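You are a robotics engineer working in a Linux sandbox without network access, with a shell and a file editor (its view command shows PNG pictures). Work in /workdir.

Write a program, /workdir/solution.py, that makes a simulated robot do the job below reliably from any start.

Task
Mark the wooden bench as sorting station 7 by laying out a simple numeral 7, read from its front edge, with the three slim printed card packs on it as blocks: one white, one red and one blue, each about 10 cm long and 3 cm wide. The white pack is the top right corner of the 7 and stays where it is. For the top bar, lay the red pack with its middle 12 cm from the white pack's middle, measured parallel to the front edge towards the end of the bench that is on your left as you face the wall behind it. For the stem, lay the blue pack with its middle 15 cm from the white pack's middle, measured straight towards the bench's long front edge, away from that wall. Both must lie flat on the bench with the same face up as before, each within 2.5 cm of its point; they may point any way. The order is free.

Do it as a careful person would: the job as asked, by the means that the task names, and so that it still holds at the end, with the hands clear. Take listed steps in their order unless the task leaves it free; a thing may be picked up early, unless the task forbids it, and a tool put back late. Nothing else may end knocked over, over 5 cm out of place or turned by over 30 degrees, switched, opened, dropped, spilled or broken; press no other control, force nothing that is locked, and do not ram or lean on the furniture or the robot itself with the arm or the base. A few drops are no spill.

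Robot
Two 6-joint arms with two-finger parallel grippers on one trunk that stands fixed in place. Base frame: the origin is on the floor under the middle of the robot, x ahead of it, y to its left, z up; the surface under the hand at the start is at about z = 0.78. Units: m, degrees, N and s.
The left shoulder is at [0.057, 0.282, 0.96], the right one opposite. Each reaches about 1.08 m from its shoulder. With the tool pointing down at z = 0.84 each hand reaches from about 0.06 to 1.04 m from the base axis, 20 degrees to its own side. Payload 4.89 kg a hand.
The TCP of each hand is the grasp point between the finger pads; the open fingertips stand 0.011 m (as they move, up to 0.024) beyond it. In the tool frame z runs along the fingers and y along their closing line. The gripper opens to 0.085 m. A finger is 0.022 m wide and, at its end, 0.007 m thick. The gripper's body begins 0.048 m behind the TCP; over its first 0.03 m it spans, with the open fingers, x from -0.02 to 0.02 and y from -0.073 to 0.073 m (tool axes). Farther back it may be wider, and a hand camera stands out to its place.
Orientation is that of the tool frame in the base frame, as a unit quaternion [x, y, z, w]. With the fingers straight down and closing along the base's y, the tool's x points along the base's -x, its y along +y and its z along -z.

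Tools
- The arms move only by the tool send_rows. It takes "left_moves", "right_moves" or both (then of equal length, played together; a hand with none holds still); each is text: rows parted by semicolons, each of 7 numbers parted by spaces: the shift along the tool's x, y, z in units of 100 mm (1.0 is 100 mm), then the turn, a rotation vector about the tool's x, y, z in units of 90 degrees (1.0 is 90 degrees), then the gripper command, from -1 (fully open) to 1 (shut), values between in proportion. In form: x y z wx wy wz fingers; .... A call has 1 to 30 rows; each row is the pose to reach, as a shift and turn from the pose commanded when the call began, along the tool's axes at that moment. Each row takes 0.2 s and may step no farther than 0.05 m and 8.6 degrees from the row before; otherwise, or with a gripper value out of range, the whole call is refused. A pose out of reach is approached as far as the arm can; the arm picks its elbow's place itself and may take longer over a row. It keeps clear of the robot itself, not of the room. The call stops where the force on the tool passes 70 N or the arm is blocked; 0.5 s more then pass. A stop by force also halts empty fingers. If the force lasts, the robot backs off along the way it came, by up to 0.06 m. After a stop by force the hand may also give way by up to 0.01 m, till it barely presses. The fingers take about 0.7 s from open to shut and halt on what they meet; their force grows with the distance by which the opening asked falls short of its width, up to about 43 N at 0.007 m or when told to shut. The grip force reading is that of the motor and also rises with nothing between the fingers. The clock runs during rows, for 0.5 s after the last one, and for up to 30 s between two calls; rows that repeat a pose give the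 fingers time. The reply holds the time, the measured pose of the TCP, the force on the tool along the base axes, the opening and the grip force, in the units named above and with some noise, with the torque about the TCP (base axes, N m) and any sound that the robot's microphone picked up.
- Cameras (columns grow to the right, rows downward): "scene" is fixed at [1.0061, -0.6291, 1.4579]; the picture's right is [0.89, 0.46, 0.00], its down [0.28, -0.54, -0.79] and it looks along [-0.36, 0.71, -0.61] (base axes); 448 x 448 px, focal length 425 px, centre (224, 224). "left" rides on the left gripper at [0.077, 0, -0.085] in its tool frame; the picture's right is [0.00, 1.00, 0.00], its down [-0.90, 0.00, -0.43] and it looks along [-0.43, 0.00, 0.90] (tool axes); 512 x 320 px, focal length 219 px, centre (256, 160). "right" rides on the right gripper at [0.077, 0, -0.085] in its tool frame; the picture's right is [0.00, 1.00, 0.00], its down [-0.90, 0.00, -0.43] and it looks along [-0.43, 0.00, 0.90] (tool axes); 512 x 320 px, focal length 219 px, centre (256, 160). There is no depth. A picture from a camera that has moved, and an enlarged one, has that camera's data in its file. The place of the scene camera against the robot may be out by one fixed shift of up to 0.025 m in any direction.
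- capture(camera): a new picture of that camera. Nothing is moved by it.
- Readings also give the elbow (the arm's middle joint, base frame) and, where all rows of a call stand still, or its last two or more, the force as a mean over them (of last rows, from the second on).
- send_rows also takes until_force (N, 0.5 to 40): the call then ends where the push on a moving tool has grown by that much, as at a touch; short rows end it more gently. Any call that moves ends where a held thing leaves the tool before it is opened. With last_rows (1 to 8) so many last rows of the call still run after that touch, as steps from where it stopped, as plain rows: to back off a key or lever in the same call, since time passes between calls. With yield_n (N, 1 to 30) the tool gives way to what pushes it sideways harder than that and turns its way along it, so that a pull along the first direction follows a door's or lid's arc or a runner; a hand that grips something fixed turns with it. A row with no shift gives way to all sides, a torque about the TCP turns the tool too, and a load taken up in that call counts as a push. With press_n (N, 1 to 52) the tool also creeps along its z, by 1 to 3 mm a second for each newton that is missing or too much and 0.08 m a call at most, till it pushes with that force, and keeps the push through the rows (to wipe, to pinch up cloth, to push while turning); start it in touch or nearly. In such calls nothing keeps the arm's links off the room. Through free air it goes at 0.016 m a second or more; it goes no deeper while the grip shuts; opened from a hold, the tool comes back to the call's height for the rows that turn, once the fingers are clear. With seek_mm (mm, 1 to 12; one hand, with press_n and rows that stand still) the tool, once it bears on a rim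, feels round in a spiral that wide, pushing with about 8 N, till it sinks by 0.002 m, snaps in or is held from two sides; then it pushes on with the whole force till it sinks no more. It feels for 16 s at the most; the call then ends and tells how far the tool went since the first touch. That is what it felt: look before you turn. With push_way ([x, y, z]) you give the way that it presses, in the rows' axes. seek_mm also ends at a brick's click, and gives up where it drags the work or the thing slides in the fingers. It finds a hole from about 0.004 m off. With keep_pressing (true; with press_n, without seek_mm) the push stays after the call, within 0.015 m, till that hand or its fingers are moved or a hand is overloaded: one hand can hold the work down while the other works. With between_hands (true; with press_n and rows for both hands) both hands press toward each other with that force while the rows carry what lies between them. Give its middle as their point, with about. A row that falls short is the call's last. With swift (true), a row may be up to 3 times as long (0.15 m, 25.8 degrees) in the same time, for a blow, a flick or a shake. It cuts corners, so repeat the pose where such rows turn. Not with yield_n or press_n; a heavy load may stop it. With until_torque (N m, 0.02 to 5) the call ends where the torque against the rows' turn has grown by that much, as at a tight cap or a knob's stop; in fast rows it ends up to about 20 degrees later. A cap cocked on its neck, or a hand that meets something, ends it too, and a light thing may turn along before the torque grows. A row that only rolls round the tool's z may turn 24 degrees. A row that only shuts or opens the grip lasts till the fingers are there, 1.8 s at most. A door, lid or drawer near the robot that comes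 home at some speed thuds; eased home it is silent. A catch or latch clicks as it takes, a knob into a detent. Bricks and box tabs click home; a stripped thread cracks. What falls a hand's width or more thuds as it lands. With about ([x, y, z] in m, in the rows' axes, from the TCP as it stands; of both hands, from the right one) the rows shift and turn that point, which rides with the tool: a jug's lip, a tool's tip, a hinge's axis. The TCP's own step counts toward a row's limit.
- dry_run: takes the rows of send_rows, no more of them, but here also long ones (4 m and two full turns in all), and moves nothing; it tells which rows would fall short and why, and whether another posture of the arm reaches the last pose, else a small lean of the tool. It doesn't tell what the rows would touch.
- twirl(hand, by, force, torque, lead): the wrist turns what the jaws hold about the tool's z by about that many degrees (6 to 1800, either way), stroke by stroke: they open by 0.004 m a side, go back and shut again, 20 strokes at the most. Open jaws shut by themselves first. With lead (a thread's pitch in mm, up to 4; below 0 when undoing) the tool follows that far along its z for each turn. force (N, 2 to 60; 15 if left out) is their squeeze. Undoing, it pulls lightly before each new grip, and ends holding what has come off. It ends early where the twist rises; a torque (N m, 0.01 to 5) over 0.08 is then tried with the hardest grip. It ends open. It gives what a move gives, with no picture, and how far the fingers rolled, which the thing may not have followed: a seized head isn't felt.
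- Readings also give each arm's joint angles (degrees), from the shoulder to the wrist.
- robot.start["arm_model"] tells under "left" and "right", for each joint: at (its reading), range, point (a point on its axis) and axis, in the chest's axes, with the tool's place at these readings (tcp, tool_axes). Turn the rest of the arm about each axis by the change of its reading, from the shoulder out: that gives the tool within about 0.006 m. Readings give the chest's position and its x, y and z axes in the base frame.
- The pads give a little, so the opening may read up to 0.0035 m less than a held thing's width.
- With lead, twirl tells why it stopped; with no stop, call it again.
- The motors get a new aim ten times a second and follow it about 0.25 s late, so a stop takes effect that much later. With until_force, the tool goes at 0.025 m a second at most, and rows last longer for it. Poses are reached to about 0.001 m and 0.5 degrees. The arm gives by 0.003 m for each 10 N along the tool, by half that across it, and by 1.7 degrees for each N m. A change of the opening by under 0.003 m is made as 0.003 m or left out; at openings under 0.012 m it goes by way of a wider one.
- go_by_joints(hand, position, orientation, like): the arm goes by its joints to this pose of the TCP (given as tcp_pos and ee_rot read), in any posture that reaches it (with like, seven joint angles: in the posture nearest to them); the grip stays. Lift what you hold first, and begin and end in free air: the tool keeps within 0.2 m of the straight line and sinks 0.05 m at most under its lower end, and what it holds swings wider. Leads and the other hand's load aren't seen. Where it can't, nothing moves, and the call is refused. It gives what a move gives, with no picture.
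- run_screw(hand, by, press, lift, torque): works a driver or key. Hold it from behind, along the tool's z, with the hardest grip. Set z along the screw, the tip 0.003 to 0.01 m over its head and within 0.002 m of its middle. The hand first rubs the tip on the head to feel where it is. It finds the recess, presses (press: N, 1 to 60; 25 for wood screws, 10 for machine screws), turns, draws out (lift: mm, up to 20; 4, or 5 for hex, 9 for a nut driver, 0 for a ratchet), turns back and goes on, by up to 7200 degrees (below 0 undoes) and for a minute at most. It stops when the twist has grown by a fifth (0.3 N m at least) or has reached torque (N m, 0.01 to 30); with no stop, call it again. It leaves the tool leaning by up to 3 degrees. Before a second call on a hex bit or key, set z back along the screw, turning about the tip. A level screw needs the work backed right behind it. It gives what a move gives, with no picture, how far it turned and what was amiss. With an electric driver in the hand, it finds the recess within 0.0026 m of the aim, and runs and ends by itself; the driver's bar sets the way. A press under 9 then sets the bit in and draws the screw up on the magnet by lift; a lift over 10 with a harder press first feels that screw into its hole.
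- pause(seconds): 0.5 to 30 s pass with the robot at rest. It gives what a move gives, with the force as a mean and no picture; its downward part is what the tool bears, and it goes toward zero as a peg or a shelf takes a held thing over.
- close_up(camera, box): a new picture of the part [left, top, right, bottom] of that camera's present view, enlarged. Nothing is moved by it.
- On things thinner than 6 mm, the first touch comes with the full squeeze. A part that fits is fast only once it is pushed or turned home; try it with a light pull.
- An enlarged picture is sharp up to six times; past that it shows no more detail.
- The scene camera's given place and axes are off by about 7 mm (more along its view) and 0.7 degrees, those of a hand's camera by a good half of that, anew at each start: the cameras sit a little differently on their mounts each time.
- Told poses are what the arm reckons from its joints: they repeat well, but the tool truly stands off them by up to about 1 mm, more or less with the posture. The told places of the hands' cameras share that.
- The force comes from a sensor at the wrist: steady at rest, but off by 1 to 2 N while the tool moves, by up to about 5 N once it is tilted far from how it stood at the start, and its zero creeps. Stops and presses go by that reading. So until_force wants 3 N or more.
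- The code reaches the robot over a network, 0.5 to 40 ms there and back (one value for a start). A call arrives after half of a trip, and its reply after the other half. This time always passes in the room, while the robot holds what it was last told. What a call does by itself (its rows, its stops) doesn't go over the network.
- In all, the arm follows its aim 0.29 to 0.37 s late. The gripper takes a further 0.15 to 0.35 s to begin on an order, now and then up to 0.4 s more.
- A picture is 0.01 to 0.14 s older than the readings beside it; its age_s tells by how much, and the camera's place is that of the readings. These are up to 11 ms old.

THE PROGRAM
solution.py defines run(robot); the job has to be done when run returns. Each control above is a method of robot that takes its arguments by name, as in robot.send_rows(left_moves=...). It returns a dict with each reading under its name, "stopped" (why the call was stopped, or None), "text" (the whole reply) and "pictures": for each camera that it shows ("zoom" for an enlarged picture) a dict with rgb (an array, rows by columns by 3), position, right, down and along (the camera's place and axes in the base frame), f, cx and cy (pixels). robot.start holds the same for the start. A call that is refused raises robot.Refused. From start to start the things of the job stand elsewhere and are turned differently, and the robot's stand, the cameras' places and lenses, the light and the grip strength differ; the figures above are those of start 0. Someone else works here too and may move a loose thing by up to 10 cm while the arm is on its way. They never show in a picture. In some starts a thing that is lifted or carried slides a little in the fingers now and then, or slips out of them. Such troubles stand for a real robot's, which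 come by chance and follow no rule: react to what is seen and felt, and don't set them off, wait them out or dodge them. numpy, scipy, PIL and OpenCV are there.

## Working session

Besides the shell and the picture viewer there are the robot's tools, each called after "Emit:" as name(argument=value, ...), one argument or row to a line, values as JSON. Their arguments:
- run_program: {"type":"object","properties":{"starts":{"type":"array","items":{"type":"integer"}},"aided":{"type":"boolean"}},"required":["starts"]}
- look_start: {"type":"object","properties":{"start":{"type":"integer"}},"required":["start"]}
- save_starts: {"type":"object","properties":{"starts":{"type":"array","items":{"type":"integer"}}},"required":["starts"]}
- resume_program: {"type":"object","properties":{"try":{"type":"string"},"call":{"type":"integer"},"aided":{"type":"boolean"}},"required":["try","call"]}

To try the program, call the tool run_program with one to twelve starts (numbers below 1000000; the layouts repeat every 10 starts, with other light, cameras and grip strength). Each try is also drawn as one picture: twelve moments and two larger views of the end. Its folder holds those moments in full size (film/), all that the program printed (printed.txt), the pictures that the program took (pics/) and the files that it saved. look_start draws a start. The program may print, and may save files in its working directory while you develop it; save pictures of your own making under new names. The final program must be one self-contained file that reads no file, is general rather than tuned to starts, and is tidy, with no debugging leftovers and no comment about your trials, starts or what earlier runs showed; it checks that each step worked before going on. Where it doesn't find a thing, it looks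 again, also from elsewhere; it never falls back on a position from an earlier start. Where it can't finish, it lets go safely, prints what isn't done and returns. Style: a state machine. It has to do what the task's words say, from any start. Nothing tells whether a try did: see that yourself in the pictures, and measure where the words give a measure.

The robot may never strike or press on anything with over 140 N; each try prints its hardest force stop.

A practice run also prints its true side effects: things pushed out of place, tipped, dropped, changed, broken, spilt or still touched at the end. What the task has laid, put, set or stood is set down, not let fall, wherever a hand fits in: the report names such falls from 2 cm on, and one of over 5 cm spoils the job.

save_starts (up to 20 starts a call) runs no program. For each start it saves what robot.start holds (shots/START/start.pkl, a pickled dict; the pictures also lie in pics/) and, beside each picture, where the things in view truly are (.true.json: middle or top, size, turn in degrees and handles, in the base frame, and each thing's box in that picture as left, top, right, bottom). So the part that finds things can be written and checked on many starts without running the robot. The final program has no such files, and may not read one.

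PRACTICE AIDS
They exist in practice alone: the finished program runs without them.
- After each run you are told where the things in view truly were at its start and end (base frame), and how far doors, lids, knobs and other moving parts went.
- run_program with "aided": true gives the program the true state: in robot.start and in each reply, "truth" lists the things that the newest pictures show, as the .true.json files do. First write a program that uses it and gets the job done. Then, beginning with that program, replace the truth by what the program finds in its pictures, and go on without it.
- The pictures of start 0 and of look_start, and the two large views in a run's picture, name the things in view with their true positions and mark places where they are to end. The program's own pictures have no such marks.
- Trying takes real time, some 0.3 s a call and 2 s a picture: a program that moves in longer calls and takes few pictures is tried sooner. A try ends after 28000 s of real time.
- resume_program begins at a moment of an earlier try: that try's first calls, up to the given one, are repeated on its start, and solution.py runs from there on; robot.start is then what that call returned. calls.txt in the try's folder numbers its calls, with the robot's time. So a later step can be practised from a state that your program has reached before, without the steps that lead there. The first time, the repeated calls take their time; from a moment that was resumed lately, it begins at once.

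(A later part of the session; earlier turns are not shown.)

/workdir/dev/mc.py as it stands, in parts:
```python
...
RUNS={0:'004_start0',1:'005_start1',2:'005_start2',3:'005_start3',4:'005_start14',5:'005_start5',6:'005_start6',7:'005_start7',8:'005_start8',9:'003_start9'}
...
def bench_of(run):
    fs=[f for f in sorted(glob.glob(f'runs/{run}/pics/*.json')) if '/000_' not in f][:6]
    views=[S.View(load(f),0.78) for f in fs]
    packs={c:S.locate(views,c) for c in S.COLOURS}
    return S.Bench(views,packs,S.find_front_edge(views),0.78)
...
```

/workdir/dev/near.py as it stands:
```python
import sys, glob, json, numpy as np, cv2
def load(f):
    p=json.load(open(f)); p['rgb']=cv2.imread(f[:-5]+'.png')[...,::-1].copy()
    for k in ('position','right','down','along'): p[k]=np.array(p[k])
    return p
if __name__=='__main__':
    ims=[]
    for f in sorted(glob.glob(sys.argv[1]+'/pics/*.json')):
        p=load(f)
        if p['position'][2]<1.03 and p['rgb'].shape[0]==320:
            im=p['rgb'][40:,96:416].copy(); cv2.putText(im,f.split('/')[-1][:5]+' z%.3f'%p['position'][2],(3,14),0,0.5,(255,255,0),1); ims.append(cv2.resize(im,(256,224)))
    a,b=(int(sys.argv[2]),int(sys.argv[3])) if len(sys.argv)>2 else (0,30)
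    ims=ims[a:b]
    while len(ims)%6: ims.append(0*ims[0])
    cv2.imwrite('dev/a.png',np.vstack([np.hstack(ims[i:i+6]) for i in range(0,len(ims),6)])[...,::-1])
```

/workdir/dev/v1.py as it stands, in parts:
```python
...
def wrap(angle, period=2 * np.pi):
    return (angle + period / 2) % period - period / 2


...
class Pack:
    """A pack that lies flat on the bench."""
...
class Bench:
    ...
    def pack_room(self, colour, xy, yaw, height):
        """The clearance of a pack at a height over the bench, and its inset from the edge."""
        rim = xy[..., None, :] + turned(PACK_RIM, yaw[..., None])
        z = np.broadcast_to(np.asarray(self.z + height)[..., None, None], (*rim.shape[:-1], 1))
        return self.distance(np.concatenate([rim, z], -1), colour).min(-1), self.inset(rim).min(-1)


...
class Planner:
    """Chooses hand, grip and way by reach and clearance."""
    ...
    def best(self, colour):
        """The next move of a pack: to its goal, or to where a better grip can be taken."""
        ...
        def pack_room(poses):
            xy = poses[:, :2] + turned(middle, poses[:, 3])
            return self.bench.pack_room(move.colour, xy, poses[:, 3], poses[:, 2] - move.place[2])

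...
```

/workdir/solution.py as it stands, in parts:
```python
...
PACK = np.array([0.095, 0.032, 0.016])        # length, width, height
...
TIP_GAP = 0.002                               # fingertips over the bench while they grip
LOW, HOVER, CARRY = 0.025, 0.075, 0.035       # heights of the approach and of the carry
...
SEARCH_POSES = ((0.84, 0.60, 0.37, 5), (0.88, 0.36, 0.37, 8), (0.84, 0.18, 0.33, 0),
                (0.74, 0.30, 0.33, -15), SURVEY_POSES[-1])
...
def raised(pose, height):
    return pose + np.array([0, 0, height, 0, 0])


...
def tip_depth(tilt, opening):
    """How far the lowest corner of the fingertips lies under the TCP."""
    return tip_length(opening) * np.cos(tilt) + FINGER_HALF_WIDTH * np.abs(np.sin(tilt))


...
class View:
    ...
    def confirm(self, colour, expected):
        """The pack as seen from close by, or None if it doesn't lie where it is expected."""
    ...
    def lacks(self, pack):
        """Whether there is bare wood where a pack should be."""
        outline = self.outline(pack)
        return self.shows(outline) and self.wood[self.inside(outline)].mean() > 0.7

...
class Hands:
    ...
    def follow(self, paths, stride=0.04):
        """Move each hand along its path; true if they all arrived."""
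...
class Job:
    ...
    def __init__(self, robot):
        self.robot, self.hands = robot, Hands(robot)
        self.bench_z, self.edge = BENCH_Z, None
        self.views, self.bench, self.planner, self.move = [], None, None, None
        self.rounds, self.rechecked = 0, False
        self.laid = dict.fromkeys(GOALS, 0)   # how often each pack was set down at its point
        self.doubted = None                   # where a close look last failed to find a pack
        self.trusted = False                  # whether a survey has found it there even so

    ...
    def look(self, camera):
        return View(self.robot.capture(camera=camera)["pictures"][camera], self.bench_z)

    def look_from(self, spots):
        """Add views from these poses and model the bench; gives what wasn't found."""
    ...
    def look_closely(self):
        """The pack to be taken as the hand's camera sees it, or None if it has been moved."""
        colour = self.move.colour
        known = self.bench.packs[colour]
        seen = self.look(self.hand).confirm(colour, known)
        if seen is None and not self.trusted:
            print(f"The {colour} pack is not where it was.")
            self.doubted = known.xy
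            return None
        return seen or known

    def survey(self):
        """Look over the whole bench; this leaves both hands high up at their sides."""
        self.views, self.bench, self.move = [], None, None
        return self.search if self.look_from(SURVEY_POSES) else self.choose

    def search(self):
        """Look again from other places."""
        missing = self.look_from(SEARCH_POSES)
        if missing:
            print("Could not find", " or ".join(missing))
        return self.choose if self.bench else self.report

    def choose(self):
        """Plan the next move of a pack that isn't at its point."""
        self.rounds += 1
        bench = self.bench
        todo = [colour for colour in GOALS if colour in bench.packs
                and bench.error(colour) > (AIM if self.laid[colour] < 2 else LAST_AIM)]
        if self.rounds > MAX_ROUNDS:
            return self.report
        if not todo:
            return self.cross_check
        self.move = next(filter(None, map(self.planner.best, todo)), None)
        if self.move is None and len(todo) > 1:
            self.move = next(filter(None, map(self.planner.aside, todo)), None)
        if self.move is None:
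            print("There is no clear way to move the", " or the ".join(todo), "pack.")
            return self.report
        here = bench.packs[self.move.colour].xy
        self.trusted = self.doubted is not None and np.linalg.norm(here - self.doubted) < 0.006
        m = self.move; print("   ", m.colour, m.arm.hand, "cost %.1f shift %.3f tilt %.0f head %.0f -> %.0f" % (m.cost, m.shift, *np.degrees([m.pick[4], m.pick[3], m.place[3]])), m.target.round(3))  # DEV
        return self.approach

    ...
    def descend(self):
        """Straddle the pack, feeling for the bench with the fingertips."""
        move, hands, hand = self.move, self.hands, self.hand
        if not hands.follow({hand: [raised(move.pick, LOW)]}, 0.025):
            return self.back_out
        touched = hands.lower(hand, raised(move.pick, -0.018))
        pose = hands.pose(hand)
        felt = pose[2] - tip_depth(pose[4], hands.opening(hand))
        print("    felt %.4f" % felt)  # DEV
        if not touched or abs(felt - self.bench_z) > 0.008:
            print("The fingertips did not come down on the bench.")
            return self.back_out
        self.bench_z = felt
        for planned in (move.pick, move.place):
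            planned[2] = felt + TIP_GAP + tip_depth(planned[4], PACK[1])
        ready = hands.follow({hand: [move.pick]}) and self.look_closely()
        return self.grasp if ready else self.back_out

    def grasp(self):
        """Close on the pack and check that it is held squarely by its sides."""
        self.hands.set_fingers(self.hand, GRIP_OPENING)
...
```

```bash
cd /workdir && cp solution.py dev/v2.py && python3 - <<'EOF'
s=open('solution.py').read()
def rep(a,b):
    global s
    assert s.count(a)==1,a
    s=s.replace(a,b)
rep('''        seen = self.look(self.hand).confirm(colour, known)
        if seen is None and not self.trusted:
''','''        view = self.look(self.hand)
        seen = view.confirm(colour, known)
        if seen is None and (not self.trusted or view.lacks(known)):
''')
rep('''        if not hands.follow({hand: [raised(move.pick, LOW)]}, 0.025):
            return self.back_out
''','''        if not (hands.follow({hand: [raised(move.pick, LOW)]}, 0.025) and self.look_closely()):
            return self.back_out
''')
rep('''        self.bench_z = felt
        for planned in (move.pick, move.place):
            planned[2] = felt + TIP_GAP + tip_depth(planned[4], PACK[1])
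        ready = hands.follow({hand: [move.pick]}) and self.look_closely()
        return self.grasp if ready else self.back_out
''','''        for planned in (move.pick, move.place):
            planned[2] = felt + TIP_GAP + tip_depth(planned[4], PACK[1])
        if not (hands.follow({hand: [move.pick]}) and self.look_closely()):
            return self.back_out
        self.bench_z = felt
        return self.grasp
''')
rep('''        self.rounds, self.rechecked = 0, False
''','''        self.rounds, self.searched, self.rechecked = 0, False, False
''')
rep('''        self.views, self.bench, self.move = [], None, None
        return self.search if''','''        self.views, self.bench, self.move, self.searched = [], None, None, False
        return self.search if''')
rep('''        missing = self.look_from(SEARCH_POSES)
        if missing:
''','''        self.searched = True
        missing = self.look_from(SEARCH_POSES)
        if missing:
''')
rep('''        if self.move is None:
            print("There is no clear way''','''        if self.move is None and not self.searched:
            return self.search
        if self.move is None:
            print("There is no clear way''')
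open('solution.py','w').write(s)
EOF
OMP_NUM_THREADS=1 timeout 560 python3 dev/mc2.py 20 90
```

```text
layout 0: 1/20 unsolved, max 0.2s
  0 BAD red [1.035 0.331] yaw 97 room 0.123 [('blue', 'r', 0.6, 0, 0.0, 0.035), ('stuck', ['red'])]
layout 1: 0/20 unsolved, max 0.3s

layout 2: 0/20 unsolved, max 0.4s

layout 3: 6/20 unsolved, max 0.2s
  3 BAD red [1.08  0.407] yaw 74 room 0.082 [('blue', 'r', 1.0, 10, 0.0, 0.035), ('stuck', ['red'])]
  3 BAD red [1.117 0.419] yaw 62 room 0.037 [('blue', 'r', 1.0, 10, 0.0, 0.035), ('stuck', ['red'])]
  3 BAD white [ 1.139 -0.003] yaw -53 room 0.014 [('blue', 'r', 2.6, 30, 0.0, 0.035), ('stuck', ['red'])]
  3 BAD red [1.14  0.394] yaw 49 room 0.007 [('blue', 'r', 1.0, 10, 0.0, 0.035), ('stuck', ['red'])]
  3 BAD red [1.115 0.295] yaw 60 room 0.038 [('blue', 'r', 1.0, 10, 0.0, 0.035), ('stuck', ['red'])]
  3 BAD white [ 1.125 -0.065] yaw -103 room 0.044 [('blue', 'r', 1.8, 25, 0.0, 0.035), ('stuck', ['red'])]
layout 4: 0/20 unsolved, max 0.5s

layout 5: 0/20 unsolved, max 0.2s

layout 6: 1/20 unsolved, max 0.1s
  6 BAD red [1.046 0.236] yaw 106 room 0.116 [('blue', 'r', 0.7, 5, 0.0, 0.035), ('stuck', ['red'])]
layout 7: 1/20 unsolved, max 0.2s
  7 BAD blue [ 0.973 -0.052] yaw 96 room 0.096 [('red', 'l', 0.2, 0, 0.0, 0.035), ('stuck', ['blue'])]
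layout 8: 1/20 unsolved, max 0.3s
  8 BAD red [1.065 0.172] yaw 87 room 0.156 [('blue', 'r', 0.6, 0, 0.0, 0.035), ('stuck', ['red'])]
layout 9: 4/20 unsolved, max 0.1s
  9 BAD red [1.111 0.427] yaw 95 room 0.052 [('blue', 'r', 0.8, 10, 0.0, 0.035), ('stuck', ['red'])]
  9 BAD red [1.015 0.494] yaw -59 room 0.044 [('blue', 'r', 0.8, 10, 0.0, 0.035), ('stuck', ['red'])]
  9 BAD blue [ 0.963 -0.266] yaw 102 room 0.091 [('red', 'l', 2.7, 35, -0.01, 0.035), ('stuck', ['blue'])]
  9 BAD blue [ 1.009 -0.196] yaw 121 room 0.138 [('red', 'l', 2.7, 35, -0.01, 0.035), ('stuck', ['blue'])]
```

```bash
cd /workdir && cat > dev/pos.py <<'EOF'
import sys; sys.path.insert(0,'dev')
from mc import *
for k,run in RUNS.items():
    b=bench_of(run)
    print(k,'edge %.3f'%b.edge_x,{c:(p.xy.round(3).tolist(),round(np.degrees(S.wrap(p.yaw,np.pi)))) for c,p in b.packs.items()})
EOF
python3 dev/pos.py; python3 dev/mc.py
```

```text
0 edge 0.568 {'white': ([0.855, -0.089], 90), 'red': ([0.961, 0.335], 19), 'blue': ([0.662, -0.198], 70)}
1 edge 0.570 {'white': ([0.987, 0.023], -90), 'red': ([0.999, 0.375], 19), 'blue': ([0.673, -0.242], 70)}
2 edge 0.567 {'white': ([0.961, -0.109], 90), 'red': ([0.816, 0.34], 20), 'blue': ([0.801, -0.555], 70)}
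3 edge 0.568 {'white': ([1.053, -0.022], -90), 'red': ([1.085, 0.353], 20), 'blue': ([0.85, -0.289], 70)}
4 edge 0.566 {'white': ([1.076, 0.25], -89), 'red': ([0.831, 0.432], 19), 'blue': ([0.843, -0.513], 70)}
5 edge 0.566 {'white': ([0.847, 0.205], -90), 'red': ([0.89, 0.422], 20), 'blue': ([0.732, -0.065], 70)}
6 edge 0.565 {'white': ([0.982, -0.004], -89), 'red': ([0.98, 0.29], 20), 'blue': ([0.773, -0.189], 70)}
7 edge 0.569 {'white': ([0.879, 0.119], -90), 'red': ([0.851, 0.353], 19), 'blue': ([0.902, -0.025], 70)}
8 edge 0.617 {'white': ([0.972, -0.08], -90), 'red': ([1.042, 0.241], 20), 'blue': ([0.785, -0.193], 71)}
9 edge 0.564 {'white': ([0.915, 0.157], -90), 'red': ([1.084, 0.512], 20), 'blue': ([0.927, -0.219], 71)}
```

View /workdir/dev/a.png

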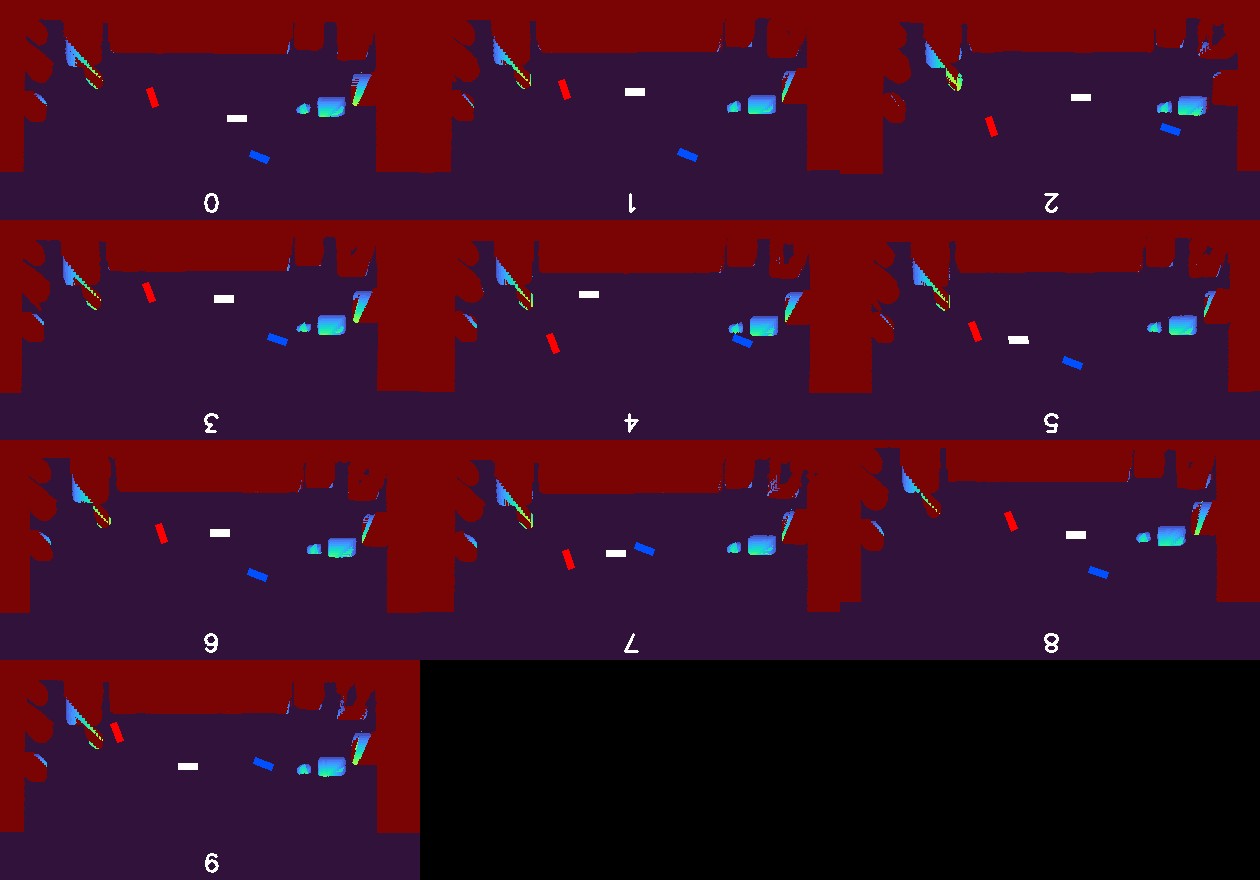

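```bash
cd /workdir && cat > dev/env.py <<'EOF'
import sys; sys.path.insert(0,'dev')
from mc import *
from multiprocessing import Pool
b=bench_of(RUNS[int(sys.argv[1])]); base=dict(b.packs)
xs=np.arange(0.60,1.17,0.02); ys=np.arange(0.66,-0.72,-0.03)
def cell(a):
    c,x,y=a; b.packs=dict(base)
    if c=='white':
        b.packs['white']=S.Pack(np.array([x,y]),base['white'].yaw)
        b.packs['red']=S.Pack(np.array([0.66,0.5]),base['red'].yaw); b.packs['blue']=S.Pack(np.array([0.64,-0.45]),base['blue'].yaw)
        if b.pack_room('white',np.array([x,y]),np.array(base['white'].yaw),0.0)<0.004: return '#'
        pl=S.Planner(arms,b); r=pl.best('red') is not None; bl=pl.best('blue') is not None
        return '.' if r and bl else 'r' if bl else 'b' if r else 'X'
    p=S.Pack(np.array([x,y]),base[c].yaw)
    if b.pack_room(c,p.xy,np.array(p.yaw),0.0)<0.004: return '#'
    b.packs[c]=p
    m=S.Planner(arms,b).best(c)
    return 'X' if m is None else '.' if m.cost<8 else 'o' if m.cost<20 else 'O'
with Pool(2) as P:
    for c in sys.argv[2:]:
        print(c,'y from 0.66 to -0.69 by 0.03')
        for x in xs[::-1]:
            print('%.2f'%x,''.join(P.map(cell,[(c,x,y) for y in ys])),flush=True)
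EOF
OMP_NUM_THREADS=1 timeout 570 python3 dev/env.py 0 red blue white
```

```text
red y from 0.66 to -0.69 by 0.03
1.16 ########################################XX####
1.14 ####o##############################oooooXX####
1.12 ####o.......oooXXXXXXXXXXXooo..........oXX####
1.10 ####o..........ooXXXXXXXoo..............oX####
1.08 ###Xo............ooXXXoo................oXXX##
1.06 ####...............oXo...................XX###
1.04 ####................o....................XX###
1.02 ####.....................................XX###
1.00 ####..................................########
0.98 .###..................................########
0.96 ..#................................###########
0.94 ..................................############
0.92 ........................###.......############
0.90 .......................####.......o###########
0.88 .......................#####......o###########
0.86 .......................#####.......#########..
0.84 .......................#####.......###.#####..
0.82 .......................#####...........####...
0.80 ........................####..................
0.78 ..............................................
0.76 ..............................................
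0.74 ............................#.................
0.72 ..........................####................
0.70 ..........................#####...............
0.68 ...........................####...............
0.66 ..........................o####o..............
0.64 ...........................#####..............
0.62 ...........................#####..............
0.60 ............................####..............
blue y from 0.66 to -0.69 by 0.03
1.16 #####X#############################XXXX#######
1.14 ####XXXXXXXXXXXXXXXXXXXXXXXXXXXXXXXXXXXXXX####
1.12 ####XXXXXXXXXXXXXXXXXXXXXXXXXXXXXXXXXXXXXXX###
1.10 ####XXXXXXXXXXXXXXXXXXXXXXXXXXXXXXXXXXXXXXX###
1.08 ####XXXXXXXXXXXXXXXXXXXXXXXXXXXXXXXXXXXXXXX###
1.06 #####XXXXXXXXXXXXXXXXXXXXXXXXXXXXXXXXXXXXXX###
1.04 #####oXXX##XXXXXXXXXXXXXooo......oXXXXXXXXX###
1.02 #####....###XXXXXXXXXXoo............XXXXXXX###
1.00 X###....#####XXXXXXXo...............o.XXXXX###
0.98 Xo##.....####XXXXXoo................o.########
0.96 o........#####.XXo.................#o#########
0.94 .........#####..o.................############
0.92 .........#####....................############
0.90 ...........###........####X.......############
0.88 ............#.........######......###########X
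0.86 ......................#######......o#########X
0.84 ......................#######......o..oX####..
0.82 ........................####...........oo.....
0.80 ..............................................
0.78 ..............................................
0.76 ..............................................
0.74 ..............................................
0.72 ..............................................
0.70 ..............................................
0.68 ..............................................
0.66 ..............................................
0.64 ..............................................
0.62 ..............................................
0.60 ..............................................
white y from 0.66 to -0.69 by 0.03
1.16 #####rrrrrrrr##rrrrrrr#############rrrrr######
1.14 #####rrr.rrrrrrrrrrrrrrrrrrrrrrrrrrrrr..######
1.12 ####rrrr...............rrrrrrr.........bbbbbbb
1.10 ####rrrr.................rrr.........bbbbbbb##
1.08 #####rrr...........................bbbbbbbb###
1.06 #####rrr...........................bbbbbbbb###
1.04 #####rrr...........................bbbbbbbb###
1.02 #####rrr...........................bbbbbbbb###
1.00 #####rr................................bbbb###
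0.98 ......................................########
0.96 .....................................#########
0.94 ..................................############
0.92 ..................................############
0.90 ..................................###########r
0.88 ..................................###########r
0.86 ....bb...............................########r
0.84 ....bbb.....................................rr
0.82 ....bbb.......................................
0.80 ....bbb.......................................
0.78 .....bb.......................................
0.76 .....bb.......................................
0.74 ..............................................
0.72 ...#####......................................
0.70 ...#####......................................
0.68 ...#####..........................#####.rr....
0.66 ...#####..........................#######rr...
0.64 ....#####.........................#######rrr..
0.62 ....####..........................#######rrr..
0.60 ....####............................#####rr...
```

```bash
cd /workdir && diff dev/v2.py solution.py; python3 -c "import solution"
```

```text
675c675
<         self.rounds, self.rechecked = 0, False
---
>         self.rounds, self.searched, self.rechecked = 0, False, False
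717,718c717,719
<         seen = self.look(self.hand).confirm(colour, known)
<         if seen is None and not self.trusted:
---
>         view = self.look(self.hand)
>         seen = view.confirm(colour, known)
>         if seen is None and (not self.trusted or view.lacks(known)):
726c727
<         self.views, self.bench, self.move = [], None, None
---
>         self.views, self.bench, self.move, self.searched = [], None, None, False
730a732
>         self.searched = True
748a751,752
>         if self.move is None and not self.searched:
>             return self.search
773c777
<         if not hands.follow({hand: [raised(move.pick, LOW)]}, 0.025):
---
>         if not (hands.follow({hand: [raised(move.pick, LOW)]}, 0.025) and self.look_closely()):
782d785
<         self.bench_z = felt
785,786c788,791
<         ready = hands.follow({hand: [move.pick]}) and self.look_closely()
<         return self.grasp if ready else self.back_out
---
>         if not (hands.follow({hand: [move.pick]}) and self.look_closely()):
>             return self.back_out
>         self.bench_z = felt
>         return self.grasp
```

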